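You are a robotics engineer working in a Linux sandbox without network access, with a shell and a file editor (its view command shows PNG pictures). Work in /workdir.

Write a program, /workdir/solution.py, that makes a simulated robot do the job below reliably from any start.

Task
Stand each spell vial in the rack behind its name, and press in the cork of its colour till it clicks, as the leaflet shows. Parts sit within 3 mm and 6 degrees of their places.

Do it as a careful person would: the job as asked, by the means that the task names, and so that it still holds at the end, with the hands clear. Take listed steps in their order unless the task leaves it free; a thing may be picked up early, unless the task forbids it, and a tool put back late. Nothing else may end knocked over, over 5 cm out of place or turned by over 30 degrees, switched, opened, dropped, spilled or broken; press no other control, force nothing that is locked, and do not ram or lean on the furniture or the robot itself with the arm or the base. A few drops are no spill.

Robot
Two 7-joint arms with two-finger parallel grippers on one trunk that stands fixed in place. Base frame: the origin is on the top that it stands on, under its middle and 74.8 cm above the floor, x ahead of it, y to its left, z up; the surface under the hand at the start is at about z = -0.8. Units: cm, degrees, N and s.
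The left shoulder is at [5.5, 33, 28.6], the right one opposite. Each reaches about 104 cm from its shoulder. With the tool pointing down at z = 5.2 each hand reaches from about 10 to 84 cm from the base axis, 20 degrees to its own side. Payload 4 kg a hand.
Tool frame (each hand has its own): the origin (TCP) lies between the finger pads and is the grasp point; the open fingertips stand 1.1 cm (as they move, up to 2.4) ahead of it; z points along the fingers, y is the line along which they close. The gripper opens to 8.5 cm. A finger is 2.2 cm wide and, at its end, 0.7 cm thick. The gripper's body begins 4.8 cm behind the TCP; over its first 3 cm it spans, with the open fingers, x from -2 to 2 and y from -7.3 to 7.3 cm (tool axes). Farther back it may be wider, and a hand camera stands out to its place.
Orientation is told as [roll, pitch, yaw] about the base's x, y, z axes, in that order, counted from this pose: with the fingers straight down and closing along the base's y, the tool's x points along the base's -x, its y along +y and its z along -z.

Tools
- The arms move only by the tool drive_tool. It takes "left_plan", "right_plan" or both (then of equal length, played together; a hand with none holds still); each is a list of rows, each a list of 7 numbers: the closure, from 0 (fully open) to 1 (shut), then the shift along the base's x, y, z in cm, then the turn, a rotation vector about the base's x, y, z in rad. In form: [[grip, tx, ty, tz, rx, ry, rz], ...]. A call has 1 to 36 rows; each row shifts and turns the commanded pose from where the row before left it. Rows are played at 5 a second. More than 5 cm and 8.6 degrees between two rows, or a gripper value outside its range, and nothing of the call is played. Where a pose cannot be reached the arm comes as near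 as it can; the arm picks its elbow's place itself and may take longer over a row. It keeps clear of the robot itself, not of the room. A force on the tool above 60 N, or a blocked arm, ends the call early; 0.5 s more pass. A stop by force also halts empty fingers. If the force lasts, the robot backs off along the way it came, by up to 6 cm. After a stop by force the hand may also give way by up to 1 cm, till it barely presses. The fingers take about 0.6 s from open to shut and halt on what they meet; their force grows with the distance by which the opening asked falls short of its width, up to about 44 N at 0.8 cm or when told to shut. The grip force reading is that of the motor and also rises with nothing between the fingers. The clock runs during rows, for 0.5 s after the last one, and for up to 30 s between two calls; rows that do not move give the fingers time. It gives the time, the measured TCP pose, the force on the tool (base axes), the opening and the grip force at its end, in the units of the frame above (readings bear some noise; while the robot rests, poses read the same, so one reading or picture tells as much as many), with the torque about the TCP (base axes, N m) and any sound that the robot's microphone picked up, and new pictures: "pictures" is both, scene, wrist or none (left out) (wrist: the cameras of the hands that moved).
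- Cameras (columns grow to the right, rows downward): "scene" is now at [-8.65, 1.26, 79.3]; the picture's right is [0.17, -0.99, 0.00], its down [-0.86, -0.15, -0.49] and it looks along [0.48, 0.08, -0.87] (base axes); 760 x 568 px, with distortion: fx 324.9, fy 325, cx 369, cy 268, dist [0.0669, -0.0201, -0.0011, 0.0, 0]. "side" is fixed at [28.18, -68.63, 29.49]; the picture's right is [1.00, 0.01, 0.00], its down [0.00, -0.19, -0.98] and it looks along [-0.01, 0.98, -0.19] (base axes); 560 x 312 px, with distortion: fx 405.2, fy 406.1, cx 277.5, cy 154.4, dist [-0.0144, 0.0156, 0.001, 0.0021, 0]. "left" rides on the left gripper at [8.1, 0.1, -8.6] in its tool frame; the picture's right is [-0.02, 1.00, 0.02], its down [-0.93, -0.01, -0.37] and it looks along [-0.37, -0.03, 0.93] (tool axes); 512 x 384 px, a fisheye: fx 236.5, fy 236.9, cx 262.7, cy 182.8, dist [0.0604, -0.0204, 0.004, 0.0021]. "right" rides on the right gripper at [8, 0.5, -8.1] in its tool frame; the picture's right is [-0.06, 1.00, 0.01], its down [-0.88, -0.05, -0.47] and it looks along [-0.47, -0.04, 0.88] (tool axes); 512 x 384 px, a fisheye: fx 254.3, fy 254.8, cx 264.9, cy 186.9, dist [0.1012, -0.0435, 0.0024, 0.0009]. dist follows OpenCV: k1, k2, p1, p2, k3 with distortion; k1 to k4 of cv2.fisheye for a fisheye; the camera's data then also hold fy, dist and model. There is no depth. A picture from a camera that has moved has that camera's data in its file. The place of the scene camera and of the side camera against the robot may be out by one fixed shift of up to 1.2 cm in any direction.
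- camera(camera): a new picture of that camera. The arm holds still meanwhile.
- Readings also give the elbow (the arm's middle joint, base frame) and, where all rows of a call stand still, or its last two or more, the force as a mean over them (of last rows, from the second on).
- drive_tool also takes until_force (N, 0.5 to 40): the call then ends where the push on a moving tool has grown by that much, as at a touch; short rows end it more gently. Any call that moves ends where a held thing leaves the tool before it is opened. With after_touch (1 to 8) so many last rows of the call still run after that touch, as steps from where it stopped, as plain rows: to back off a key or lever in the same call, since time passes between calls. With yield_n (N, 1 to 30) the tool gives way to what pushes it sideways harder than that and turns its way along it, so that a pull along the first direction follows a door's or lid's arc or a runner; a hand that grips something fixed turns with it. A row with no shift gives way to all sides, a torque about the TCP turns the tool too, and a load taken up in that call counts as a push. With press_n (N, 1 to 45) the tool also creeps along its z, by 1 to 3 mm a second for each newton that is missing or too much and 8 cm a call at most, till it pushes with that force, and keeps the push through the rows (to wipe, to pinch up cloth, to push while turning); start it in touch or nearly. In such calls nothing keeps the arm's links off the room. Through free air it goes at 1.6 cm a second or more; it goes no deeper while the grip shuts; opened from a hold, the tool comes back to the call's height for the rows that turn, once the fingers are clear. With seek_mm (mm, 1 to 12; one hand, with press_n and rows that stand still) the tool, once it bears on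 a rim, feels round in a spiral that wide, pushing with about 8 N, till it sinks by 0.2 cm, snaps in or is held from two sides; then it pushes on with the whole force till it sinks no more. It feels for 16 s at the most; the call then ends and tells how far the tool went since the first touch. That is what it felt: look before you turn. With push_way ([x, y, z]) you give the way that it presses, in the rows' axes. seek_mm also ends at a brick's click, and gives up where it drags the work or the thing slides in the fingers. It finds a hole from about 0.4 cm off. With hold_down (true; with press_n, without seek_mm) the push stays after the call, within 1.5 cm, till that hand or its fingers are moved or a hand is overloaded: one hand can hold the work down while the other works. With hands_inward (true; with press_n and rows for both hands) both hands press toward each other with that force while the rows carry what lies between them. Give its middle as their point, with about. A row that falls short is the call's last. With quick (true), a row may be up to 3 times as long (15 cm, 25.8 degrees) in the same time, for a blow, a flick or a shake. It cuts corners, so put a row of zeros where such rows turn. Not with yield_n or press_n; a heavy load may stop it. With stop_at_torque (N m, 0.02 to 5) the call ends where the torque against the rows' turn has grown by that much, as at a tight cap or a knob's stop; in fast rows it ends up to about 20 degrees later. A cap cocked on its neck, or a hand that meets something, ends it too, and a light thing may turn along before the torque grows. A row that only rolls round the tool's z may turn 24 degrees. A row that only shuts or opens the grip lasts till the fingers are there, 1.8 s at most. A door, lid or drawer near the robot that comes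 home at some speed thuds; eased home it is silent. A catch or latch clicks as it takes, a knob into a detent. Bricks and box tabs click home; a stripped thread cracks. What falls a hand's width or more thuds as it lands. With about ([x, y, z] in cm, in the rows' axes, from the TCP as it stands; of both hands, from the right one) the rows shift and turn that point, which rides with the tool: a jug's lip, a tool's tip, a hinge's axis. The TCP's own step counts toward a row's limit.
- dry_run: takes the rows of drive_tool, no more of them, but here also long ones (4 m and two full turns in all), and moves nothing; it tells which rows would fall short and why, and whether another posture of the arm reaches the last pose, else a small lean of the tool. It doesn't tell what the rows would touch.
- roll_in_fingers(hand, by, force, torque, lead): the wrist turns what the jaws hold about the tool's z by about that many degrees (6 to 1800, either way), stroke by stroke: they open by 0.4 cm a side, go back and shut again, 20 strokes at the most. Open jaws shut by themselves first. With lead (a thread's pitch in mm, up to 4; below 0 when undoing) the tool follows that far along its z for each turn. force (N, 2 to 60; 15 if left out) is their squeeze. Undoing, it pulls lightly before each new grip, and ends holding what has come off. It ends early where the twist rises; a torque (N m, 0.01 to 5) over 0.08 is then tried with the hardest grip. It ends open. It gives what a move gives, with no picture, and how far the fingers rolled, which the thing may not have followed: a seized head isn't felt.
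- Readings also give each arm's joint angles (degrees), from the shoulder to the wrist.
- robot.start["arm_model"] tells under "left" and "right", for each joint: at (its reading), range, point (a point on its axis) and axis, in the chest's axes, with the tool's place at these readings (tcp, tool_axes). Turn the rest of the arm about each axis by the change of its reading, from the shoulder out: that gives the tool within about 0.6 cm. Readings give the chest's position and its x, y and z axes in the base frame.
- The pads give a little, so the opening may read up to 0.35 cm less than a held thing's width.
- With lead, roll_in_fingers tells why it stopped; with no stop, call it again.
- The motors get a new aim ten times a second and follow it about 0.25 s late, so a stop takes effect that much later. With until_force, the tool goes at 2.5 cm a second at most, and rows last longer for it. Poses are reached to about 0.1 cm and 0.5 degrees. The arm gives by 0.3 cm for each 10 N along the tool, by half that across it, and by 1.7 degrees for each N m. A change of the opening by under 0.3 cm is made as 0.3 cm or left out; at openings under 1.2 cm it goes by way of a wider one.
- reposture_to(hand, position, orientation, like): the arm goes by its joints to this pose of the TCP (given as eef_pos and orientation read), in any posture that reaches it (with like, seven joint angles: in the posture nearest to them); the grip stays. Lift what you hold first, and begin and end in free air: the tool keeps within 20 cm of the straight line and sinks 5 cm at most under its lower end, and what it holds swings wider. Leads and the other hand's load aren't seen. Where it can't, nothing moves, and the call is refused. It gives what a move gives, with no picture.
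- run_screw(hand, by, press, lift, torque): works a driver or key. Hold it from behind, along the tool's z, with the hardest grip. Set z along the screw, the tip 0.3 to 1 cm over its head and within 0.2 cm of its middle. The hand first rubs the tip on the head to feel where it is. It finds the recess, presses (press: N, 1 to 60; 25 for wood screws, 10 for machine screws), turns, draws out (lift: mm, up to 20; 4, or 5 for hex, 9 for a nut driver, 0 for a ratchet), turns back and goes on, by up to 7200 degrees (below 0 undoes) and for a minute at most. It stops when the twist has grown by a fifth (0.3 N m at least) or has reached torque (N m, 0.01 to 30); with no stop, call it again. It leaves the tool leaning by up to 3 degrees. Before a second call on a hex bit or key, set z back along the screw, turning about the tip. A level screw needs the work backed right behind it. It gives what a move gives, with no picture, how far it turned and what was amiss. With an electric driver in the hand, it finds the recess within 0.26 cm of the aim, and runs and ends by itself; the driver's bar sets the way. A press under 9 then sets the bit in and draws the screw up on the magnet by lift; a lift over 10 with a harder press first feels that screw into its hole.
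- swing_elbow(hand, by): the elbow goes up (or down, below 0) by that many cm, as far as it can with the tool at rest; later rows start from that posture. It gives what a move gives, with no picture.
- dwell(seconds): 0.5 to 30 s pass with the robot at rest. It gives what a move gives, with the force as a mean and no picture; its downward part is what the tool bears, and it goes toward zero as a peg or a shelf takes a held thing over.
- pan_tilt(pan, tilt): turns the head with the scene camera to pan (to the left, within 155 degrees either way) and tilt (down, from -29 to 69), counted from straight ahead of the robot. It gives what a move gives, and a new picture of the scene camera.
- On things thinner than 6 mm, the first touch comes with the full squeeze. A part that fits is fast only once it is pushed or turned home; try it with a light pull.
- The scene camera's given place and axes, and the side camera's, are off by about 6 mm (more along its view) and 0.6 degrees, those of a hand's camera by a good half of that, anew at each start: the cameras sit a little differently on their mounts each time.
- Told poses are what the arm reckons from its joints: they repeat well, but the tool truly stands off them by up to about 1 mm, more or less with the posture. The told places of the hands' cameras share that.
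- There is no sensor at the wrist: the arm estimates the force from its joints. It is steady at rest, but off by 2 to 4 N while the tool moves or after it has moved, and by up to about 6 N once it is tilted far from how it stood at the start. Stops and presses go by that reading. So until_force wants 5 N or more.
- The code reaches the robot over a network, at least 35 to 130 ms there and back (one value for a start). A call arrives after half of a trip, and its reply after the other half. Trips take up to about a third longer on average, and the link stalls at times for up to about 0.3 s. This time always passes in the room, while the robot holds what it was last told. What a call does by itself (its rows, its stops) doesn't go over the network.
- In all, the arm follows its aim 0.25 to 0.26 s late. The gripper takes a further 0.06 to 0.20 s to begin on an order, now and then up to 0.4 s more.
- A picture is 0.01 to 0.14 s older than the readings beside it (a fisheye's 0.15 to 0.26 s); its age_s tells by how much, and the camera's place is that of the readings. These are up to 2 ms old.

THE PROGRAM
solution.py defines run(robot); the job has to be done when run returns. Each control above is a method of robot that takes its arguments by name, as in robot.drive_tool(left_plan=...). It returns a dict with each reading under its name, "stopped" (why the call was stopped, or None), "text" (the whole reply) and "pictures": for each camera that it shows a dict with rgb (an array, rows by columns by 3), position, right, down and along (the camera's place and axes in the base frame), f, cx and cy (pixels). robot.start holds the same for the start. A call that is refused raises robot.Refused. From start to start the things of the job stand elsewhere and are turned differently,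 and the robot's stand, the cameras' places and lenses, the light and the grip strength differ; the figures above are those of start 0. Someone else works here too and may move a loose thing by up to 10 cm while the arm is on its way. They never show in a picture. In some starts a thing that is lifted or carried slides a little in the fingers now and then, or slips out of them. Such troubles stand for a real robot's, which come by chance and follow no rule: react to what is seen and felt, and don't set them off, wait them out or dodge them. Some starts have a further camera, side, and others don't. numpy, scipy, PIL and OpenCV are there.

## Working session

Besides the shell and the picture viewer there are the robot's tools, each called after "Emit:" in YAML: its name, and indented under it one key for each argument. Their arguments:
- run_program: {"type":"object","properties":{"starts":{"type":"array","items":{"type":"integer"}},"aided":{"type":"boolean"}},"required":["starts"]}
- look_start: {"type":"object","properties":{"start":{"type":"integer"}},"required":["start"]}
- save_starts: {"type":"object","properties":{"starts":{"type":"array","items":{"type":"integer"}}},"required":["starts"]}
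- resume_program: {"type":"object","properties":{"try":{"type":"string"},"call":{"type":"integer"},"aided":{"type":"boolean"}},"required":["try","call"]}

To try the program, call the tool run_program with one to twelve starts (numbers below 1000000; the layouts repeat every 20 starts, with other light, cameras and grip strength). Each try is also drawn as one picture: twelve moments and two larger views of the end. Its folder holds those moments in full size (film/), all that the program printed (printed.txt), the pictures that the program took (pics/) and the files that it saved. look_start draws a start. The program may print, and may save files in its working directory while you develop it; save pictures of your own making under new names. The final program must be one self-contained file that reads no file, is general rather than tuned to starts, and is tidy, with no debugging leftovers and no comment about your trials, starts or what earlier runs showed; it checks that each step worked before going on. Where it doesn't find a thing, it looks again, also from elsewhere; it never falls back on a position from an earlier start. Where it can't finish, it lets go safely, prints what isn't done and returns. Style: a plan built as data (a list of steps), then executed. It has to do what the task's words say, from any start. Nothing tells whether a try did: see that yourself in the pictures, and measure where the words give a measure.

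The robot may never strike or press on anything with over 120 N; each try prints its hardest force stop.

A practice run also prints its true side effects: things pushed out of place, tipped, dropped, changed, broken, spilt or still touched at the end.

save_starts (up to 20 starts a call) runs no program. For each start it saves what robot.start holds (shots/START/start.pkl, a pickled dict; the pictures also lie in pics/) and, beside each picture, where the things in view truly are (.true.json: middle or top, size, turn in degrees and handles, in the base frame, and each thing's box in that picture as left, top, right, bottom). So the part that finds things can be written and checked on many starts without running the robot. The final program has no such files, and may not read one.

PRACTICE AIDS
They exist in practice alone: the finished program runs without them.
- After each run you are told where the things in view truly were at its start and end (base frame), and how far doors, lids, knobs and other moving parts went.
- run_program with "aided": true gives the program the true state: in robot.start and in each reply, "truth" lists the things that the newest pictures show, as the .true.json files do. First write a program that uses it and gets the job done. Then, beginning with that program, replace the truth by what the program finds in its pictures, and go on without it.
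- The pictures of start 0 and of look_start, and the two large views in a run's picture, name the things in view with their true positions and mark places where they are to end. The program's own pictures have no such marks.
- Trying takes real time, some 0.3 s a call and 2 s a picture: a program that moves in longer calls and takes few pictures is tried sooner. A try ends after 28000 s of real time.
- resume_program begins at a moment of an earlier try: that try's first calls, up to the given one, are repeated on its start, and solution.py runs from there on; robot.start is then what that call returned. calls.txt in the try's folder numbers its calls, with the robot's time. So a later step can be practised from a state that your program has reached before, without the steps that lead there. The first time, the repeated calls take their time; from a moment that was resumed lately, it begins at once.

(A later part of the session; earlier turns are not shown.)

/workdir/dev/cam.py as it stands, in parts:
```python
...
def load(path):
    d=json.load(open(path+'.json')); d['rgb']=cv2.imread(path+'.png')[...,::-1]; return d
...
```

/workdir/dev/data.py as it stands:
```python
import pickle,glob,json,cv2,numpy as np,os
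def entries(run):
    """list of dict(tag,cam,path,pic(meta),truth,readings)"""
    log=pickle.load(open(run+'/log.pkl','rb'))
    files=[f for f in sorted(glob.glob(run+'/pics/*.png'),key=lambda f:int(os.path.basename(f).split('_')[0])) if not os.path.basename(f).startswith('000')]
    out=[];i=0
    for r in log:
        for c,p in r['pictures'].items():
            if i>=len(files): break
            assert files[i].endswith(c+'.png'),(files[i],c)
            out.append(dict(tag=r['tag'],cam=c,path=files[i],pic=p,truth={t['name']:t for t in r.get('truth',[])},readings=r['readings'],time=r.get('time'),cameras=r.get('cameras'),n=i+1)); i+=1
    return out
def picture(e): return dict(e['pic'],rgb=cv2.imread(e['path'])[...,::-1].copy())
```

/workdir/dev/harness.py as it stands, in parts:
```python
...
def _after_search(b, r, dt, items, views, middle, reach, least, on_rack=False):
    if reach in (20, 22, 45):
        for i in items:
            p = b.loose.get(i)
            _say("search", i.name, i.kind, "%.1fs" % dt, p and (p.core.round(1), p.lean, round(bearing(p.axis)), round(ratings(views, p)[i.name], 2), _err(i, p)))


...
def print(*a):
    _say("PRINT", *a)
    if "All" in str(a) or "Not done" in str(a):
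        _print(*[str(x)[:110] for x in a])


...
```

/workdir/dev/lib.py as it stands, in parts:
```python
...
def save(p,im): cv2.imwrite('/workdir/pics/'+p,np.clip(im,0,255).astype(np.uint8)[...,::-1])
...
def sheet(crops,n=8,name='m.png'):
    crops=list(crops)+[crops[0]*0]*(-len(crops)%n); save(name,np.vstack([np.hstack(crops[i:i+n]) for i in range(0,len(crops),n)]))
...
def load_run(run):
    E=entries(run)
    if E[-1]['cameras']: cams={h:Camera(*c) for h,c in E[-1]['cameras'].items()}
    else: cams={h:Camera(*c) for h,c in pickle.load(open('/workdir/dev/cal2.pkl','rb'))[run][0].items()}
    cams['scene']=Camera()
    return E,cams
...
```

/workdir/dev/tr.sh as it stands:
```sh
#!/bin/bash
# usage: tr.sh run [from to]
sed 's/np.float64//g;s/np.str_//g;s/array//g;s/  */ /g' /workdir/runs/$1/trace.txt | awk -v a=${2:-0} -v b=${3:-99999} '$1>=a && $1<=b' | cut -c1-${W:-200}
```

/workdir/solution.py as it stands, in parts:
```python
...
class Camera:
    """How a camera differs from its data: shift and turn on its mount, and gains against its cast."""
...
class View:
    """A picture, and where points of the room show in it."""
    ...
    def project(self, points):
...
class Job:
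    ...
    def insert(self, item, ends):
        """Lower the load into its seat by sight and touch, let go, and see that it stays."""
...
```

Emit:
run_program:
  starts: [48112,90324,133703,271845,314166,420007,555512,618031,707104,802222,876549,999990]

```text
start 48112: the program ran to its end; ended at 934 s after 454 calls; force stops 0; side effects: none; picture: runs/022_start48112/film.png
truly, at the start (base frame, cm): salt vial middle [9.3, 13.9, 3.6], turned 155.0 degrees; ash vial middle [28.3, -16.0, 3.6], turned -91.0 degrees; sage vial middle [24.5, 41.0, 3.6], turned 166.0 degrees; rose vial middle [34.9, -11.6, 3.6], turned -80.0 degrees; lavender vial middle [16.2, 31.9, 3.6], turned -88.0 degrees; marigold vial middle [44.0, -15.4, 3.6], turned -108.0 degrees; black cork middle [16.5, 7.6, 1.0], turned -59.0 degrees; white cork middle [11.7, 25.3, 1.0], turned -87.0 degrees; green cork middle [9.7, 2.4, 1.0], turned -51.0 degrees; red cork middle [10.9, 8.5, 1.0], turned -68.0 degrees; purple cork middle [36.2, 10.4, 1.0], turned -113.0 degrees; yellow cork middle [42.6, 2.5, 1.0], turned -81.0 degrees; leaflet middle [54.2, 10.2, 13.1], turned -76.0 degrees; vial rack middle [28.3, 8.8, 1.6], turned -77.0 degrees; votive candle middle [49.4, -38.8, 1.6], turned -25.0 degrees; candle cup middle [37.9, -39.9, 1.0], turned -88.0 degrees
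truly, at the end (base frame, cm): salt vial middle [27.0, 21.4, 4.6], turned 152.0 degrees; ash vial middle [28.1, 16.5, 4.6], turned -118.0 degrees; sage vial middle [29.2, 11.6, 4.6], turned -167.0 degrees; rose vial middle [30.4, 6.8, 4.6], turned -127.0 degrees; lavender vial middle [31.6, 1.9, 4.6], turned -160.0 degrees; marigold vial middle [32.8, -2.9, 4.6], turned -140.0 degrees; black cork middle [27.0, 21.4, 8.5], turned -101.0 degrees; white cork middle [28.1, 16.5, 8.5], turned -148.0 degrees; green cork middle [29.2, 11.6, 8.5], turned -96.0 degrees; red cork middle [30.4, 6.8, 8.5], turned -112.0 degrees; purple cork middle [31.6, 1.9, 8.5], turned -158.0 degrees; yellow cork middle [32.8, -2.9, 8.5], turned -142.0 degrees
fit: the white cork is not where it was
fit: the green cork does not lie as it seemed to
All vials stand corked in the rack.

start 90324: the program ran to its end; ended at 775 s after 383 calls; force stops 0; side effects: none; picture: runs/022_start90324/film.png
truly, at the start (base frame, cm): salt vial middle [6.4, 22.3, 3.5], turned -53.0 degrees; ash vial middle [27.9, -22.8, 3.5], turned -79.0 degrees; sage vial middle [14.0, 31.5, 3.5], turned 15.0 degrees; rose vial middle [18.7, -16.3, 3.5], turned -116.0 degrees; lavender vial middle [28.0, 26.7, 3.5], turned -134.0 degrees; marigold vial middle [37.9, -15.8, 3.5], turned -104.0 degrees; black cork middle [15.9, 7.8, 0.9], turned -93.0 degrees; white cork middle [20.4, 25.9, 0.9], turned -162.0 degrees; green cork middle [11.4, -4.3, 0.9], turned -58.0 degrees; red cork middle [13.5, 16.9, 0.9], turned -115.0 degrees; purple cork middle [36.7, 4.2, 0.9], turned -54.0 degrees; yellow cork middle [35.8, -4.0, 0.9], turned -51.0 degrees; leaflet middle [53.1, 4.9, 13.0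], turned -90.0 degrees; vial rack middle [26.9, 6.2, 1.5], turned -92.0 degrees
truly, at the end (base frame, cm): salt vial middle [29.0, 18.7, 4.5], turned -109.0 degrees; ash vial middle [28.8, 13.7, 4.5], turned -18.0 degrees; sage vial middle [28.6, 8.7, 4.5], turned 46.0 degrees; rose vial middle [28.4, 3.7, 4.5], turned -56.0 degrees; lavender vial middle [28.1, -1.3, 4.5], turned 159.0 degrees; marigold vial middle [27.9, -6.3, 4.5], turned -156.0 degrees; black cork middle [29.0, 18.7, 8.3], turned -142.0 degrees; white cork middle [28.8, 13.7, 8.3], turned -135.0 degrees; green cork middle [28.6, 8.7, 8.3], turned -128.0 degrees; red cork middle [28.4, 3.7, 8.3], turned -176.0 degrees; purple cork middle [28.1, -1.3, 8.3], turned -115.0 degrees; yellow cork middle [27.9, -6.3, 8.3], turned -127.0 degrees
All vials stand corked in the rack.

start 133703: the program ran to its end; ended at 754 s after 390 calls; force stops 0; side effects: none; picture: runs/022_start133703/film.png
truly, at the start (base frame, cm): salt vial middle [5.2, 22.4, 3.6], turned -63.0 degrees; ash vial middle [46.2, -5.6, 3.6], turned -78.0 degrees; sage vial middle [13.6, 27.5, 3.6], turned 160.0 degrees; rose vial middle [18.6, -14.5, 3.6], turned 55.0 degrees; lavender vial middle [30.2, 34.3, 3.6], turned -70.0 degrees; marigold vial middle [45.8, -11.2, 3.6], turned -122.0 degrees; black cork middle [17.3, 9.4, 1.1], turned 37.0 degrees; white cork middle [24.1, 31.6, 1.1], turned 173.0 degrees; green cork middle [18.9, -3.4, 1.1], turned -87.0 degrees; red cork middle [18.7, 14.8, 1.1], turned -117.0 degrees; purple cork middle [38.7, 29.7, 1.1], turned 23.0 degrees; yellow cork middle [45.5, 8.0, 1.1], turned -85.0 degrees; vial rack middle [31.8, 10.2, 1.7], turned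 -76.0 degrees; leaflet middle [58.6, 13.9, 13.1], turned -76.0 degrees
truly, at the end (base frame, cm): salt vial middle [30.2, 22.7, 4.6], turned -98.0 degrees; ash vial middle [31.4, 17.9, 4.6], turned 161.0 degrees; sage vial middle [32.7, 13.1, 4.6], turned 112.0 degrees; rose vial middle [34.0, 8.2, 4.6], turned 112.0 degrees; lavender vial middle [35.2, 3.4, 4.6], turned -10.0 degrees; marigold vial middle [36.5, -1.4, 4.6], turned -161.0 degrees; black cork middle [30.2, 22.7, 8.5], turned -38.0 degrees; white cork middle [31.4, 17.9, 8.5], turned 106.0 degrees; green cork middle [32.7, 13.1, 8.5], turned -140.0 degrees; red cork middle [34.0, 8.2, 8.5], turned -170.0 degrees; purple cork middle [35.2, 3.4, 8.5], turned -22.0 degrees; yellow cork middle [36.5, -1.4, 8.5], turned -60.0 degrees
fit: the yellow cork is not where it was
All vials stand corked in the rack.

start 271845: the program ran to its end; ended at 790 s after 406 calls; force stops 0; side effects: none; picture: runs/022_start271845/film.png
truly, at the start (base frame, cm): salt vial middle [30.8, 23.7, 3.3], turned 72.0 degrees; ash vial middle [17.6, -22.8, 3.3], turned 47.0 degrees; sage vial middle [33.2, 14.6, 3.3], turned 152.0 degrees; rose vial middle [1.3, -12.8, 3.3], turned -108.0 degrees; lavender vial middle [46.7, 14.6, 3.3], turned -141.0 degrees; marigold vial middle [13.0, -20.2, 3.3], turned 86.0 degrees; black cork middle [11.7, 1.5, 0.7], turned -113.0 degrees; white cork middle [23.8, 15.8, 0.7], turned -106.0 degrees; green cork middle [10.1, -6.4, 0.7], turned -126.0 degrees; red cork middle [20.2, 12.7, 0.7], turned -138.0 degrees; purple cork middle [33.9, -9.8, 0.7], turned -156.0 degrees; yellow cork middle [29.2, -13.4, 0.7], turned -141.0 degrees; leaflet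 middle [47.5, -15.1, 12.8], turned -122.0 degrees; vial rack middle [26.8, -4.9, 1.3], turned -136.0 degrees
truly, at the end (base frame, cm): salt vial middle [37.0, 2.6, 4.3], turned 72.0 degrees; ash vial middle [33.3, -0.8, 4.3], turned 108.0 degrees; sage vial middle [29.7, -4.3, 4.3], turned -124.0 degrees; rose vial middle [26.1, -7.7, 4.3], turned -72.0 degrees; lavender vial middle [22.5, -11.2, 4.3], turned -72.0 degrees; marigold vial middle [18.9, -14.6, 4.3], turned -142.0 degrees; black cork middle [37.0, 2.6, 8.1], turned 175.0 degrees; white cork middle [33.3, -0.8, 8.1], turned 150.0 degrees; green cork middle [29.7, -4.3, 8.1], turned -75.0 degrees; red cork middle [26.1, -7.7, 8.1], turned 175.0 degrees; purple cork middle [22.5, -11.2, 8.1], turned 139.0 degrees; yellow cork middle [18.9, -14.6, 8.1], turned -88.0 degrees
fit: the right arm was stopped in row 14 (right hand): the force on the tool changed by as much as was asked; the commanded pose now lies on the row's line, as far along as the tool got
fit: the purple cork is not where it was
All vials stand corked in the rack.

start 314166: the program ran to its end; ended at 686 s after 366 calls; force stops 0; side effects: none; picture: runs/022_start314166/film.png
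truly, at the start (base frame, cm): salt vial middle [24.3, 23.1, 3.4], turned -126.0 degrees; ash vial middle [3.3, -21.6, 3.4], turned -160.0 degrees; sage vial middle [48.0, 10.0, 3.4], turned -131.0 degrees; rose vial middle [14.0, -26.8, 3.4], turned -74.0 degrees; lavender vial middle [37.7, 22.4, 3.4], turned -96.0 degrees; marigold vial middle [18.6, -22.6, 3.4], turned -119.0 degrees; black cork middle [18.4, -4.4, 0.9], turned -108.0 degrees; white cork middle [26.4, 9.2, 0.9], turned -122.0 degrees; green cork middle [11.4, -4.3, 0.9], turned -135.0 degrees; red cork middle [22.1, 4.4, 0.9], turned 168.0 degrees; purple cork middle [37.1, -6.0, 0.9], turned -137.0 degrees; yellow cork middle [33.6, -17.2, 0.9], turned -123.0 degrees; leaflet middle [48.3, -18.3, 12.9], turned -123.0 degrees; vial rack middle [27.0, -5.0, 1.5], turned -121.0 degrees
truly, at the end (base frame, cm): salt vial middle [34.9, 4.8, 4.4], turned -129.0 degrees; ash vial middle [32.3, 0.6, 4.4], turned -103.0 degrees; sage vial middle [29.7, -3.7, 4.4], turned -42.0 degrees; rose vial middle [27.1, -8.0, 4.4], turned 94.0 degrees; lavender vial middle [24.5, -12.2, 4.4], turned -18.0 degrees; marigold vial middle [21.9, -16.6, 4.4], turned -63.0 degrees; black cork middle [34.9, 4.8, 8.3], turned -59.0 degrees; white cork middle [32.3, 0.6, 8.3], turned -165.0 degrees; green cork middle [29.7, -3.7, 8.3], turned 128.0 degrees; red cork middle [27.1, -8.0, 8.3], turned 111.0 degrees; purple cork middle [24.5, -12.2, 8.3], turned -81.0 degrees; yellow cork middle [21.9, -16.6, 8.3], turned -91.0 degrees
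All vials stand corked in the rack.

start 420007: the program ran to its end; ended at 683 s after 386 calls; force stops 0; side effects: none; picture: runs/022_start420007/film.png
truly, at the start (base frame, cm): salt vial middle [15.7, 22.8, 2.8], turned -81.0 degrees; ash vial middle [45.6, -19.4, 2.8], turned -88.0 degrees; sage vial middle [45.7, 44.3, 2.8], turned -135.0 degrees; rose vial middle [37.3, -11.1, 2.8], turned -67.0 degrees; lavender vial middle [30.5, 34.8, 2.8], turned -111.0 degrees; marigold vial middle [48.2, -7.2, 2.8], turned -115.0 degrees; black cork middle [29.8, 11.0, 0.3], turned -91.0 degrees; white cork middle [21.4, 24.3, 0.3], turned -132.0 degrees; green cork middle [27.8, -8.3, 0.3], turned -59.0 degrees; red cork middle [22.7, 17.9, 0.3], turned -86.0 degrees; purple cork middle [50.0, 27.4, 0.3], turned -77.0 degrees; yellow cork middle [44.8, 7.8, 0.3], turned -123.0 degrees; vial rack middle [36.9, 11.7, 0.9], turned -91.0 degrees; leaflet middle [63.3, 11.7, 12.4], turned -91.0 degrees; candle cup middle [33.6, -35.5, 0.3], turned -52.0 degrees
truly, at the end (base frame, cm): salt vial middle [38.8, 24.1, 3.8], turned 102.0 degrees; ash vial middle [38.6, 19.1, 3.8], turned -131.0 degrees; sage vial middle [38.5, 14.1, 3.8], turned -51.0 degrees; rose vial middle [38.4, 9.1, 3.8], turned -7.0 degrees; lavender vial middle [38.3, 4.2, 3.8], turned -154.0 degrees; marigold vial middle [38.2, -0.9, 3.8], turned -54.0 degrees; black cork middle [38.8, 24.1, 7.7], turned -41.0 degrees; white cork middle [38.6, 19.1, 7.7], turned 156.0 degrees; green cork middle [38.5, 14.1, 7.7], turned -112.0 degrees; red cork middle [38.4, 9.1, 7.7], turned -134.0 degrees; purple cork middle [38.3, 4.2, 7.7], turned -136.0 degrees; yellow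 cork middle [38.2, -0.9, 7.7], turned 175.0 degrees
All vials stand corked in the rack.

start 555512: the program ran to its end; ended at 662 s after 341 calls; force stops 0; side effects: none; picture: runs/022_start555512/film.png
truly, at the start (base frame, cm): salt vial middle [9.3, 13.9, 3.3], turned 155.0 degrees; ash vial middle [28.3, -16.0, 3.3], turned -91.0 degrees; sage vial middle [24.5, 41.0, 3.3], turned 166.0 degrees; rose vial middle [34.9, -11.6, 3.3], turned -80.0 degrees; lavender vial middle [16.2, 31.9, 3.3], turned -88.0 degrees; marigold vial middle [44.0, -15.4, 3.3], turned -108.0 degrees; black cork middle [16.5, 7.6, 0.7], turned -59.0 degrees; white cork middle [11.7, 25.3, 0.7], turned -87.0 degrees; green cork middle [9.7, 2.4, 0.7], turned -51.0 degrees; red cork middle [10.9, 8.5, 0.7], turned -68.0 degrees; purple cork middle [36.2, 10.4, 0.7], turned -113.0 degrees; yellow cork middle [42.6, 2.5, 0.7], turned -81.0 degrees; leaflet middle [54.2, 10.2, 12.8], turned -76.0 degrees; vial rack middle [28.3, 8.8, 1.3], turned -77.0 degrees
truly, at the end (base frame, cm): salt vial middle [27.0, 21.4, 4.3], turned 151.0 degrees; ash vial middle [28.2, 16.5, 4.3], turned -119.0 degrees; sage vial middle [29.3, 11.6, 4.3], turned -167.0 degrees; rose vial middle [30.4, 6.8, 4.3], turned -128.0 degrees; lavender vial middle [31.6, 1.9, 4.3], turned -161.0 degrees; marigold vial middle [32.7, -2.9, 4.3], turned -139.0 degrees; black cork middle [27.0, 21.4, 8.2], turned -48.0 degrees; white cork middle [28.2, 16.5, 8.2], turned 24.0 degrees; green cork middle [29.3, 11.6, 8.2], turned -127.0 degrees; red cork middle [30.4, 6.8, 8.2], turned -113.0 degrees; purple cork middle [31.6, 1.9, 8.2], turned -159.0 degrees; yellow cork middle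 [32.7, -2.9, 8.2], turned -142.0 degrees
fit: no arm has a clear way there
All vials stand corked in the rack.

start 618031: the program ran to its end; ended at 794 s after 472 calls; force stops 0; side effects: none; picture: runs/022_start618031/film.png
truly, at the start (base frame, cm): salt vial middle [26.1, 41.9, 3.2], turned 177.0 degrees; ash vial middle [40.7, -1.4, 3.2], turned -83.0 degrees; sage vial middle [32.0, 41.3, 3.2], turned 144.0 degrees; rose vial middle [14.7, 0.5, 3.2], turned -118.0 degrees; lavender vial middle [44.3, 41.7, 3.2], turned 117.0 degrees; marigold vial middle [47.6, -3.4, 3.2], turned -102.0 degrees; black cork middle [17.1, 18.6, 0.7], turned -55.0 degrees; white cork middle [21.9, 20.1, 0.7], turned -113.0 degrees; green cork middle [19.8, 11.5, 0.7], turned -130.0 degrees; red cork middle [25.6, 26.2, 0.7], turned -128.0 degrees; purple cork middle [41.1, 35.8, 0.7], turned 1.0 degrees; yellow cork middle [43.3, 4.4, 0.7], turned -101.0 degrees; vial rack middle [33.9, 16.6, 1.3], turned -95.0 degrees; leaflet middle [61.6, 23.5, 12.8], turned -92.0 degrees
truly, at the end (base frame, cm): salt vial middle [36.7, 29.0, 4.2], turned -123.0 degrees; ash vial middle [36.2, 24.0, 4.2], turned -14.0 degrees; sage vial middle [35.8, 19.0, 4.2], turned 105.0 degrees; rose vial middle [35.3, 14.0, 4.2], turned -51.0 degrees; lavender vial middle [34.8, 9.0, 4.2], turned -159.0 degrees; marigold vial middle [34.4, 4.0, 4.2], turned -41.0 degrees; black cork middle [36.7, 29.0, 8.1], turned -95.0 degrees; white cork middle [36.2, 24.0, 8.1], turned -165.0 degrees; green cork middle [35.8, 19.0, 8.1], turned 178.0 degrees; red cork middle [35.3, 14.0, 8.1], turned 180.0 degrees; purple cork middle [34.8, 9.0, 8.1], turned 128.0 degrees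; yellow cork middle [34.4, 4.0, 8.1], turned -54.0 degrees
fit: the red cork does not lie as it seemed to
All vials stand corked in the rack.

start 707104: the program ran to its end; ended at 702 s after 368 calls; force stops 0; side effects: none; picture: runs/022_start707104/film.png
truly, at the start (base frame, cm): salt vial middle [6.4, 22.3, 2.9], turned -53.0 degrees; ash vial middle [27.9, -22.8, 2.9], turned -79.0 degrees; sage vial middle [14.0, 31.5, 2.9], turned 15.0 degrees; rose vial middle [18.7, -16.3, 2.9], turned -116.0 degrees; lavender vial middle [28.0, 26.7, 2.9], turned -134.0 degrees; marigold vial middle [37.9, -15.8, 2.9], turned -104.0 degrees; black cork middle [15.9, 7.8, 0.3], turned -93.0 degrees; white cork middle [20.4, 25.9, 0.3], turned -162.0 degrees; green cork middle [11.4, -4.3, 0.3], turned -58.0 degrees; red cork middle [13.5, 16.9, 0.3], turned -115.0 degrees; purple cork middle [36.7, 4.2, 0.3], turned -54.0 degrees; yellow cork middle [35.8, -4.0, 0.3], turned -51.0 degrees; leaflet middle [53.1, 4.9, 12.4], turned -90.0 degrees; vial rack middle [26.9, 6.2, 0.9], turned -92.0 degrees
truly, at the end (base frame, cm): salt vial middle [29.0, 18.7, 3.9], turned -100.0 degrees; ash vial middle [28.8, 13.7, 3.9], turned -18.0 degrees; sage vial middle [28.6, 8.7, 3.9], turned 7.0 degrees; rose vial middle [28.4, 3.7, 3.9], turned -57.0 degrees; lavender vial middle [28.1, -1.3, 3.9], turned 159.0 degrees; marigold vial middle [28.0, -6.3, 3.9], turned -155.0 degrees; black cork middle [29.0, 18.7, 7.8], turned -141.0 degrees; white cork middle [28.8, 13.7, 7.8], turned -139.0 degrees; green cork middle [28.6, 8.7, 7.8], turned -124.0 degrees; red cork middle [28.4, 3.7, 7.8], turned -179.0 degrees; purple cork middle [28.1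, -1.3, 7.8], turned -115.0 degrees; yellow cork middle [28.0, -6.3, 7.8], turned -114.0 degrees
All vials stand corked in the rack.

start 802222: the program ran to its end; ended at 626 s after 335 calls; force stops 0; side effects: none; picture: runs/022_start802222/film.png
truly, at the start (base frame, cm): salt vial middle [9.3, 20.2, 3.0], turned -99.0 degrees; ash vial middle [41.2, -22.0, 3.0], turned -67.0 degrees; sage vial middle [29.8, 30.6, 3.0], turned -135.0 degrees; rose vial middle [18.5, -25.9, 3.0], turned -56.0 degrees; lavender vial middle [20.1, 24.6, 3.0], turned 100.0 degrees; marigold vial middle [41.6, -16.2, 3.0], turned -75.0 degrees; black cork middle [14.2, -2.6, 0.5], turned 15.0 degrees; white cork middle [15.6, 16.4, 0.5], turned -81.0 degrees; green cork middle [27.7, -23.2, 0.5], turned -114.0 degrees; red cork middle [21.2, 0.5, 0.5], turned -101.0 degrees; purple cork middle [40.1, 5.2, 0.5], turned -84.0 degrees; yellow cork middle [37.9, -2.9, 0.5], turned -54.0 degrees; leaflet middle [54.0, 10.0, 12.5], turned -91.0 degrees; vial rack middle [30.0, 1.9, 1.1], turned -92.0 degrees
truly, at the end (base frame, cm): salt vial middle [32.0, 14.4, 4.0], turned -152.0 degrees; ash vial middle [31.9, 9.4, 4.0], turned -71.0 degrees; sage vial middle [31.7, 4.4, 4.0], turned 165.0 degrees; rose vial middle [31.5, -0.6, 4.0], turned 116.0 degrees; lavender vial middle [31.3, -5.6, 4.0], turned 17.0 degrees; marigold vial middle [31.1, -10.6, 4.0], turned -120.0 degrees; black cork middle [32.0, 14.4, 7.9], turned -55.0 degrees; white cork middle [31.9, 9.4, 7.9], turned -141.0 degrees; green cork middle [31.7, 4.4, 7.9], turned -66.0 degrees; red cork middle [31.5, -0.6, 7.9], turned -54.0 degrees; purple cork middle [31.3, -5.6,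 7.9], turned -36.0 degrees; yellow cork middle [31.1, -10.6, 7.9], turned -4.0 degrees
All vials stand corked in the rack.

start 876549: the program ran to its end; ended at 726 s after 422 calls; force stops 0; side effects: none; picture: runs/022_start876549/film.png
truly, at the start (base frame, cm): salt vial middle [22.9, 35.7, 3.3], turned -46.0 degrees; ash vial middle [36.6, -9.0, 3.3], turned -73.0 degrees; sage vial middle [49.7, 43.9, 3.3], turned 110.0 degrees; rose vial middle [29.1, -10.6, 3.3], turned -97.0 degrees; lavender vial middle [42.5, 36.4, 3.3], turned -103.0 degrees; marigold vial middle [43.3, -10.0, 3.3], turned -113.0 degrees; black cork middle [21.1, 7.9, 0.8], turned -123.0 degrees; white cork middle [18.6, 16.2, 0.8], turned -87.0 degrees; green cork middle [28.2, -1.0, 0.8], turned -130.0 degrees; red cork middle [26.9, 19.8, 0.8], turned -67.0 degrees; purple cork middle [47.3, 24.8, 0.8], turned 131.0 degrees; yellow cork middle [47.1, 6.7, 0.8], turned -105.0 degrees; vial rack middle [37.7, 15.2, 1.4], turned -85.0 degrees; leaflet middle [61.2, 8.3, 12.8], turned -93.0 degrees
truly, at the end (base frame, cm): salt vial middle [38.2, 27.8, 4.3], turned -158.0 degrees; ash vial middle [38.6, 22.8, 4.3], turned -132.0 degrees; sage vial middle [39.1, 17.8, 4.3], turned 76.0 degrees; rose vial middle [39.6, 12.9, 4.3], turned -32.0 degrees; lavender vial middle [40.0, 7.9, 4.3], turned -71.0 degrees; marigold vial middle [40.5, 2.9, 4.3], turned -48.0 degrees; black cork middle [38.2, 27.8, 8.2], turned -82.0 degrees; white cork middle [38.6, 22.8, 8.2], turned -146.0 degrees; green cork middle [39.1, 17.8, 8.2], turned 176.0 degrees; red cork middle [39.6, 12.9, 8.2], turned -125.0 degrees; purple cork middle [40.0, 7.9, 8.2],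 turned -131.0 degrees; yellow cork middle [40.5, 2.9, 8.2], turned -78.0 degrees
All vials stand corked in the rack.

start 999990: the program ran to its end; ended at 701 s after 375 calls; force stops 0; side effects: none; picture: runs/022_start999990/film.png
truly, at the start (base frame, cm): salt vial middle [22.4, 33.9, 3.3], turned -174.0 degrees; ash vial middle [40.5, -9.2, 3.3], turned -102.0 degrees; sage vial middle [30.6, 33.9, 3.3], turned -86.0 degrees; rose vial middle [34.9, -14.3, 3.3], turned -94.0 degrees; lavender vial middle [40.0, 36.9, 3.3], turned -36.0 degrees; marigold vial middle [32.6, -8.9, 3.3], turned -5.0 degrees; black cork middle [26.0, 12.4, 0.7], turned -75.0 degrees; white cork middle [17.3, 17.5, 0.7], turned -92.0 degrees; green cork middle [29.9, -0.8, 0.7], turned -98.0 degrees; red cork middle [27.3, 27.7, 0.7], turned -53.0 degrees; purple cork middle [44.7, 18.9, 0.7], turned -94.0 degrees; yellow cork middle [44.5, 13.6, 0.7], turned -91.0 degrees; vial rack middle [36.0, 15.4, 1.3], turned -84.0 degrees; leaflet middle [62.5, 8.0, 12.8], turned -81.0 degrees
truly, at the end (base frame, cm): salt vial middle [36.4, 28.0, 4.3], turned 58.0 degrees; ash vial middle [36.9, 23.0, 4.3], turned -162.0 degrees; sage vial middle [37.4, 18.0, 4.3], turned -72.0 degrees; rose vial middle [37.9, 13.1, 4.3], turned -130.0 degrees; lavender vial middle [38.3, 8.0, 4.3], turned -56.0 degrees; marigold vial middle [38.9, 3.1, 4.3], turned 60.0 degrees; black cork middle [36.4, 28.0, 8.2], turned -143.0 degrees; white cork middle [36.9, 23.0, 8.2], turned -146.0 degrees; green cork middle [37.4, 18.0, 8.2], turned -152.0 degrees; red cork middle [37.9, 13.1, 8.2], turned -114.0 degrees; purple cork middle [38.3, 8.0, 8.2], turned -86.0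 degrees; yellow cork middle [38.9, 3.1, 8.2], turned -47.0 degrees
All vials stand corked in the rack.
```

```bash
cd /workdir && cat > dev/slides.py <<'E'
# slides as the program measured them: from the heights of its two pictures above a hole
import json,glob,sys,numpy as np
for run in sys.argv[1:]:
    P=[json.load(open(f)) for f in sorted(glob.glob(run+'/pics/*.json')) if 'left' in f or 'right' in f]
    out=[]
    for a,b in zip(P,P[1:]):
        d=np.subtract(a['position'],b['position'])
        if np.dot(a['along'],b['along'])>.9995 and np.dot(a['right'],b['right'])>.9995 and np.hypot(*d[:2])<.7 and -1.2<d[2]<2.6: out.append(2.2-d[2])
    print(run[5:],len(out),[round(x,1) for x in map(float,out) if x>.3],end=' | ')
E
python3 dev/slides.py runs/02[012]_*
```

```text
020_start200 12 [] | 020_start201 12 [] | 020_start202 12 [0.4] | 020_start203 12 [] | 020_start204 12 [] | 020_start205 12 [0.5] | 020_start206 12 [] | 020_start207 12 [] | 020_start208 12 [1.8] | 020_start209 12 [0.6] | 021_start210 12 [] | 021_start211 13 [2.7, 2.9] | 021_start212 12 [] | 021_start213 12 [] | 021_start214 12 [] | 021_start215 12 [] | 021_start216 12 [2.2] | 021_start217 12 [] | 021_start218 12 [] | 021_start219 12 [] | 022_start133703 12 [] | 022_start271845 12 [] | 022_start314166 12 [] | 022_start420007 12 [] | 022_start48112 12 [] | 022_start555512 13 [2.4, 0.6] | 022_start618031 12 [] | 022_start707104 12 [0.4, 2.2] | 022_start802222 12 [] | 022_start876549 12 [] | 022_start90324 12 [] | 022_start999990 12 [1.7] | 
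```

```bash
cd /workdir && cp solution.py old/solution_32of32.py && cat > /tmp/v.py <<'E'
import sys; sys.path.insert(0,'/workdir/dev')
from lib import *
import json
crops=[]
for run,p in (('022_start271845',(10.1,-6.4,1.2)),('022_start48112',(9.7,2.4,1.5)),('022_start618031',(25.6,26.2,1.2))):
    p=np.array(p); row=[]
    for f in sorted(glob.glob(f'/workdir/runs/{run}/pics/*.json')):
        if 'scene' in f or 'side' in f: continue
        d=json.load(open(f))
        if np.linalg.norm(np.array(d['position'])-p)>21.5 or int(f.split('/')[-1][:3])<12: continue
        d['rgb']=cv2.imread(f[:-4]+'png')[...,::-1]; v=View(d,Camera()); c=v.project(p)
        if not (180<c[0]<340 and 100<c[1]<330): continue
        z=1.3; im=cv2.warpAffine(v.raw,np.array([[z,0,130-z*c[0]],[0,z,110-z*c[1]]]),(260,220),flags=cv2.INTER_CUBIC)
        cv2.putText(im,f.split('/')[-1][:5],(2,14),0,.5,(0,255,255),1); row.append(im); print(run,f.split('/')[-1],np.round(d['position'],1),d.get('time_s'))
    crops+=(row[-5:]+[row[0]*0]*5)[:5]
sheet(crops,5)
E
python3 /tmp/v.py
```

```text
022_start271845 308_left.json [ 7.3 -4.9 19.6] None
022_start271845 309_left.json [ 6.  -3.8 12.8] None
022_start48112 307_right.json [10.2  2.  20.3] None
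022_start48112 312_right.json [16.6 -0.6 18.7] None
022_start48112 313_right.json [11.5  0.9 14. ] None
022_start618031 395_right.json [25.7 34.5 17.4] None
022_start618031 399_right.json [17.7 27.7 17.6] None
022_start618031 400_right.json [17.6 27.6 10.5] None
```

View /workdir/pics/m.png

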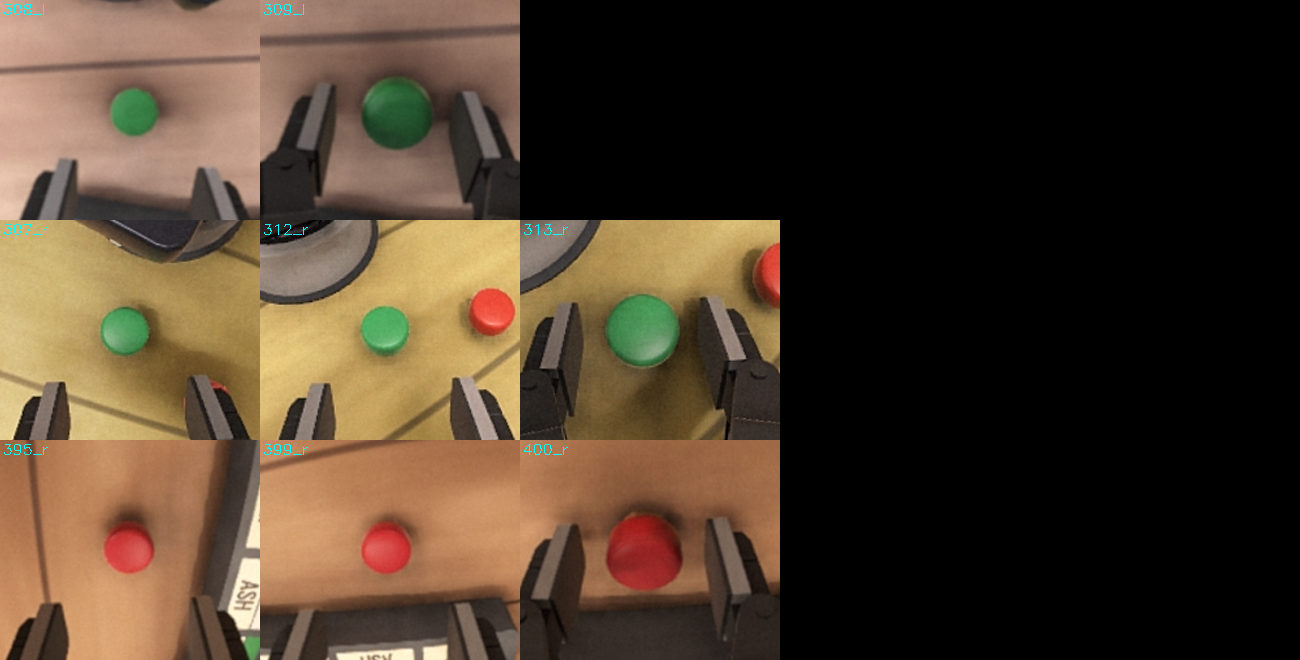

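```bash
cd /workdir && cat src/[1-6]*.py dev/harness.py | sed 's/if reach in (20, 22, 45):/if reach in (9, 20, 22, 45):/' > solution.py && sed -i 's/if reach in (20, 22, 45):/if reach in (9, 20, 22, 45):/' dev/harness.py
```

```text
(no output)
```

Emit:
run_program:
  starts: [271845,618031,48112,555512]
  aided: true

```text
start 271845: the program ran to its end; ended at 740 s after 383 calls; force stops 0; side effects: none; picture: runs/023_start271845/film.png
truly, at the start (base frame, cm): salt vial middle [30.8, 23.7, 3.3], turned 72.0 degrees; ash vial middle [17.6, -22.8, 3.3], turned 47.0 degrees; sage vial middle [33.2, 14.6, 3.3], turned 152.0 degrees; rose vial middle [1.3, -12.8, 3.3], turned -108.0 degrees; lavender vial middle [46.7, 14.6, 3.3], turned -141.0 degrees; marigold vial middle [13.0, -20.2, 3.3], turned 86.0 degrees; black cork middle [11.7, 1.5, 0.7], turned -113.0 degrees; white cork middle [23.8, 15.8, 0.7], turned -106.0 degrees; green cork middle [10.1, -6.4, 0.7], turned -126.0 degrees; red cork middle [20.2, 12.7, 0.7], turned -138.0 degrees; purple cork middle [33.9, -9.8, 0.7], turned -156.0 degrees; yellow cork middle [29.2, -13.4, 0.7], turned -141.0 degrees; leaflet middle [47.5, -15.1, 12.8], turned -122.0 degrees; vial rack middle [26.8, -4.9, 1.3], turned -136.0 degrees
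truly, at the end (base frame, cm): salt vial middle [37.0, 2.6, 4.3], turned 71.0 degrees; ash vial middle [33.4, -0.8, 4.3], turned 108.0 degrees; sage vial middle [29.7, -4.3, 4.3], turned -124.0 degrees; rose vial middle [26.2, -7.7, 4.3], turned -74.0 degrees; lavender vial middle [22.5, -11.2, 4.3], turned -72.0 degrees; marigold vial middle [18.9, -14.7, 4.3], turned -142.0 degrees; black cork middle [37.0, 2.6, 8.1], turned 176.0 degrees; white cork middle [33.4, -0.8, 8.1], turned 145.0 degrees; green cork middle [29.7, -4.3, 8.1], turned -108.0 degrees; red cork middle [26.2, -7.7, 8.1], turned 172.0 degrees; purple cork middle [22.5, -11.2, 8.1], turned 140.0 degrees; yellow cork middle [18.9, -14.7, 8.1], turned -89.0 degrees
All vials stand corked in the rack.

start 618031: the program ran to its end; ended at 790 s after 466 calls; force stops 0; side effects: none; picture: runs/023_start618031/film.png
truly, at the start (base frame, cm): salt vial middle [26.1, 41.9, 3.2], turned 177.0 degrees; ash vial middle [40.7, -1.4, 3.2], turned -83.0 degrees; sage vial middle [32.0, 41.3, 3.2], turned 144.0 degrees; rose vial middle [14.7, 0.5, 3.2], turned -118.0 degrees; lavender vial middle [44.3, 41.7, 3.2], turned 117.0 degrees; marigold vial middle [47.6, -3.4, 3.2], turned -102.0 degrees; black cork middle [17.1, 18.6, 0.7], turned -55.0 degrees; white cork middle [21.9, 20.1, 0.7], turned -113.0 degrees; green cork middle [19.8, 11.5, 0.7], turned -130.0 degrees; red cork middle [25.6, 26.2, 0.7], turned -128.0 degrees; purple cork middle [41.1, 35.8, 0.7], turned 1.0 degrees; yellow cork middle [43.3, 4.4, 0.7], turned -101.0 degrees; vial rack middle [33.9, 16.6, 1.3], turned -95.0 degrees; leaflet middle [61.6, 23.5, 12.8], turned -92.0 degrees
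truly, at the end (base frame, cm): salt vial middle [36.7, 28.9, 4.2], turned -123.0 degrees; ash vial middle [36.2, 23.9, 4.2], turned -134.0 degrees; sage vial middle [35.8, 19.0, 4.2], turned 105.0 degrees; rose vial middle [35.4, 14.0, 4.2], turned -48.0 degrees; lavender vial middle [34.9, 9.0, 4.2], turned -159.0 degrees; marigold vial middle [34.4, 4.0, 4.2], turned -41.0 degrees; black cork middle [36.7, 28.9, 8.1], turned -108.0 degrees; white cork middle [36.2, 23.9, 8.1], turned -162.0 degrees; green cork middle [35.8, 19.0, 8.1], turned 178.0 degrees; red cork middle [35.4, 14.0, 8.1], turned 179.0 degrees; purple cork middle [34.9, 9.0, 8.1], turned 127.0 degrees; yellow cork middle [34.4, 4.0, 8.1], turned -54.0 degrees
All vials stand corked in the rack.

start 48112: the program ran to its end; ended at 697 s after 366 calls; force stops 0; side effects: none; picture: runs/023_start48112/film.png
truly, at the start (base frame, cm): salt vial middle [9.3, 13.9, 3.6], turned 155.0 degrees; ash vial middle [28.3, -16.0, 3.6], turned -91.0 degrees; sage vial middle [24.5, 41.0, 3.6], turned 166.0 degrees; rose vial middle [34.9, -11.6, 3.6], turned -80.0 degrees; lavender vial middle [16.2, 31.9, 3.6], turned -88.0 degrees; marigold vial middle [44.0, -15.4, 3.6], turned -108.0 degrees; black cork middle [16.5, 7.6, 1.0], turned -59.0 degrees; white cork middle [11.7, 25.3, 1.0], turned -87.0 degrees; green cork middle [9.7, 2.4, 1.0], turned -51.0 degrees; red cork middle [10.9, 8.5, 1.0], turned -68.0 degrees; purple cork middle [36.2, 10.4, 1.0], turned -113.0 degrees; yellow cork middle [42.6, 2.5, 1.0], turned -81.0 degrees; leaflet middle [54.2, 10.2, 13.1], turned -76.0 degrees; vial rack middle [28.3, 8.8, 1.6], turned -77.0 degrees; votive candle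 middle [49.4, -38.8, 1.6], turned -25.0 degrees; candle cup middle [37.9, -39.9, 1.0], turned -88.0 degrees
truly, at the end (base frame, cm): salt vial middle [27.0, 21.4, 4.6], turned 152.0 degrees; ash vial middle [28.2, 16.5, 4.6], turned -115.0 degrees; sage vial middle [29.2, 11.6, 4.6], turned -166.0 degrees; rose vial middle [30.4, 6.8, 4.6], turned -127.0 degrees; lavender vial middle [31.6, 1.9, 4.6], turned -160.0 degrees; marigold vial middle [32.8, -2.9, 4.6], turned -141.0 degrees; black cork middle [27.0, 21.4, 8.5], turned -48.0 degrees; white cork middle [28.2, 16.5, 8.5], turned 74.0 degrees; green cork middle [29.2, 11.6, 8.5], turned -118.0 degrees; red cork middle [30.4, 6.8, 8.5], turned -116.0 degrees; purple cork middle [31.6, 1.9, 8.5], turned -158.0 degrees; yellow cork middle [32.8, -2.9, 8.5], turned -139.0 degrees
All vials stand corked in the rack.

start 555512: the program ran to its end; ended at 661 s after 344 calls; force stops 0; side effects: none; picture: runs/023_start555512/film.png
truly, at the start (base frame, cm): salt vial middle [9.3, 13.9, 3.3], turned 155.0 degrees; ash vial middle [28.3, -16.0, 3.3], turned -91.0 degrees; sage vial middle [24.5, 41.0, 3.3], turned 166.0 degrees; rose vial middle [34.9, -11.6, 3.3], turned -80.0 degrees; lavender vial middle [16.2, 31.9, 3.3], turned -88.0 degrees; marigold vial middle [44.0, -15.4, 3.3], turned -108.0 degrees; black cork middle [16.5, 7.6, 0.7], turned -59.0 degrees; white cork middle [11.7, 25.3, 0.7], turned -87.0 degrees; green cork middle [9.7, 2.4, 0.7], turned -51.0 degrees; red cork middle [10.9, 8.5, 0.7], turned -68.0 degrees; purple cork middle [36.2, 10.4, 0.7], turned -113.0 degrees; yellow cork middle [42.6, 2.5, 0.7], turned -81.0 degrees; leaflet middle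 [54.2, 10.2, 12.8], turned -76.0 degrees; vial rack middle [28.3, 8.8, 1.3], turned -77.0 degrees
truly, at the end (base frame, cm): salt vial middle [27.0, 21.4, 4.3], turned 151.0 degrees; ash vial middle [28.2, 16.5, 4.3], turned -119.0 degrees; sage vial middle [29.3, 11.7, 4.3], turned -169.0 degrees; rose vial middle [30.4, 6.8, 4.3], turned -127.0 degrees; lavender vial middle [31.6, 1.9, 4.3], turned -160.0 degrees; marigold vial middle [32.7, -2.9, 4.3], turned -139.0 degrees; black cork middle [27.0, 21.4, 8.2], turned -96.0 degrees; white cork middle [28.2, 16.5, 8.2], turned 22.0 degrees; green cork middle [29.3, 11.7, 8.2], turned -111.0 degrees; red cork middle [30.4, 6.8, 8.2], turned -112.0 degrees; purple cork middle [31.6, 1.9, 8.2], turned -158.0 degrees; yellow cork middle [32.7, -2.9, 8.2], turned -139.0 degrees
All vials stand corked in the rack.
```

```bash
cd /workdir && cp old/solution_32of32.py solution.py; for s in 271845 618031 48112 555512; do echo == $s; W=150 dev/tr.sh 023_start$s | grep -B2 "PRINT fit" ; W=150 dev/tr.sh 023_start$s | grep "search.*), \(65\|90\|180\|35\|53\|130\),\|leant\|ELBOW"; done
```

```text
== 271845
 739.9 ELBOW most outward 4.4
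== 618031
 789.8 ELBOW most outward 10.2
== 48112
 390.3 confirm 49 ash cork 0.95 err [ 0. -0.02 0.09] tilt 0
 393.0 picked ash cork right [12. 24.8 6.1] 120 -25 gap 2.55 q [ 94. 46. 30. 100. -70. 42. -79.]
 393.0 PRINT fit: no arm has a clear way there
--
 449.8 confirm 55 ash cork 0.98 err [ 0.03 -0.02 0.09] tilt 0
 455.3 MOVED white cork [18.5, 0.6, 1.0] -> [11.4, -2.9, 1.0] tilt 0 yaw 90.0 fit.f.pick
 455.3 PRINT fit: the white cork is not where it was
 696.5 ELBOW most outward 13.7
== 555512
 394.0 confirm 49 ash cork 0.86 err [ 0.01 -0.01 0.14] tilt 0
 396.8 picked ash cork right [12. 24.8 5.8] 120 -25 gap 2.56 q [ 93. 46. 28. 100. -69. 40. -79.]
 396.8 PRINT fit: no arm has a clear way there
 660.7 ELBOW most outward 1.6
```

```bash
cd /workdir && cat > /tmp/v2.py <<'E'
import sys; sys.path.insert(0,'/workdir/dev')
from lib import *
import json
run='022_start271845'
s0=json.load(open(f'/workdir/runs/{run}/pics/000_right.json')); print(list(s0))
ims=[]
for f in sorted(glob.glob(f'/workdir/runs/{run}/pics/*.json')):
    n=int(f.split('/')[-1][:3])
    if 285<n<310:
        d=json.load(open(f)); print(f[-14:],np.round(d['position'],1),np.round(d['along'],2)); ims.append(cv2.imread(f[:-4]+'png')[...,::-1])
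save('m.png',np.hstack(ims[-4:-2]))
E
python3 /tmp/v2.py; sed -n 294,308p runs/022_start271845/calls.txt | tr '\n' ';'
```

```text
['position', 'right', 'down', 'along', 'f', 'cx', 'cy', 'fy', 'dist', 'model', 'age_s']
287_right.json [34.2  7.6 25.7] [-0.03 -0.41 -0.91]
289_right.json [27.5  5.5 24.1] [ 0.3  -0.29 -0.91]
/308_left.json [ 7.3 -4.9 19.6] [ 0.05 -0.09 -0.99]
/309_left.json [ 6.  -3.8 12.8] [ 0.05 -0.09 -0.99]
294 603.0 s drive_tool;295 604.7 s drive_tool;296 606.7 s drive_tool;297 612.7 s drive_tool;298 614.1 s drive_tool;299 616.1 s drive_tool;300 616.2 s dry_run;301 618.4 s drive_tool;302 620.4 s drive_tool;303 622.9 s drive_tool;304 625.6 s drive_tool;305 627.0 s drive_tool;306 628.5 s drive_tool;307 628.8 s dry_run;308 630.8 s drive_tool;
```

View /workdir/pics/m.png

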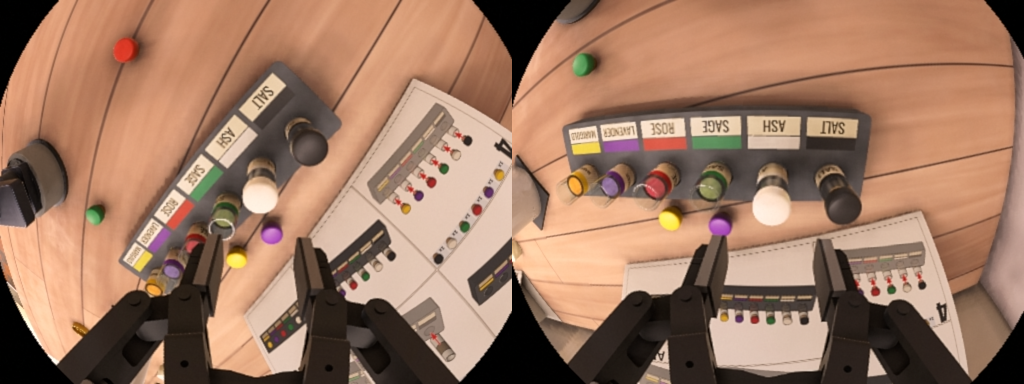

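```bash
cd /workdir && cat > /tmp/v2.py <<'E'
import sys; sys.path.insert(0,'/workdir/dev')
from lib import *
import json
run='022_start271845'
L=[]
for f in sorted(glob.glob(f'/workdir/runs/{run}/pics/*.json')):
    n=int(f.split('/')[-1][:3]); d=json.load(open(f))
    if n>60: L.append(f"{n}{f.split('_')[-1][0]}{np.round(d['position']).astype(int).tolist()}".replace(' ',''))
print(*L)
E
python3 /tmp/v2.py
```

```text
64l[22,-6,23] 69l[31,-4,31] 76l[14,0,19] 89r[25,30,22] 90r[25,30,15] 96r[31,9,21] 97r[31,9,19] 101r[31,9,23] 112l[12,-17,22] 113l[12,-18,15] 119l[26,-3,21] 120l[26,-3,19] 124l[26,-3,23] 134l[30,22,22] 135l[30,21,15] 151l[23,-6,21] 152l[22,-6,19] 156l[22,-6,23] 159l[-6,-10,22] 160l[-6,-10,15] 167l[19,-10,21] 168l[19,-10,19] 172l[19,-10,23] 183l[42,21,22] 184l[42,20,15] 199l[15,-13,21] 200l[15,-13,19] 204l[15,-13,23] 211l[16,-13,22] 212l[16,-13,15] 220l[11,-17,21] 221l[12,-17,19] 225l[11,-17,23] 230l[12,1,20] 231l[9,2,13] 248l[37,6,25] 249l[37,6,23] 254l[36,2,27] 256l[35,10,24] 275r[15,14,18] 276r[15,14,11] 282r[34,8,23] 283r[34,8,20] 287r[34,8,26] 289r[28,5,24] 308l[7,-5,20] 309l[6,-4,13] 314l[25,-6,24] 315l[25,-6,22] 319l[27,-5,27] 321l[22,-2,24] 339r[14,19,18] 340r[15,19,11] 345r[27,1,23] 346r[27,1,21] 349r[27,1,26] 352r[20,-1,24] 363r[27,-5,18] 364r[26,-5,12] 369r[31,-2,18] 373r[33,7,24] 377r[23,-6,24] 382r[32,-10,24] 385r[30,-5,18] 386r[30,-5,11] 393r[23,-3,23] 394r[23,-3,20] 397r[23,-3,26] 401r[17,-5,24] 412r[26,-11,20] 413r[25,-10,13] 421r[13,-16,25] 422r[13,-16,22] 426r[15,-16,27] 436l[12,-11,24] 447l[21,3,26] 450l[12,-3,26]
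```

```bash
cd /workdir && python3 - <<'E'
import cv2,numpy as np
cv2.imwrite('pics/m.png',np.hstack([cv2.imread(f'runs/022_start271845/pics/{n}_right.png')[:,40:480] for n in (363,364,369)]))
E
```

```text
(no output)
```

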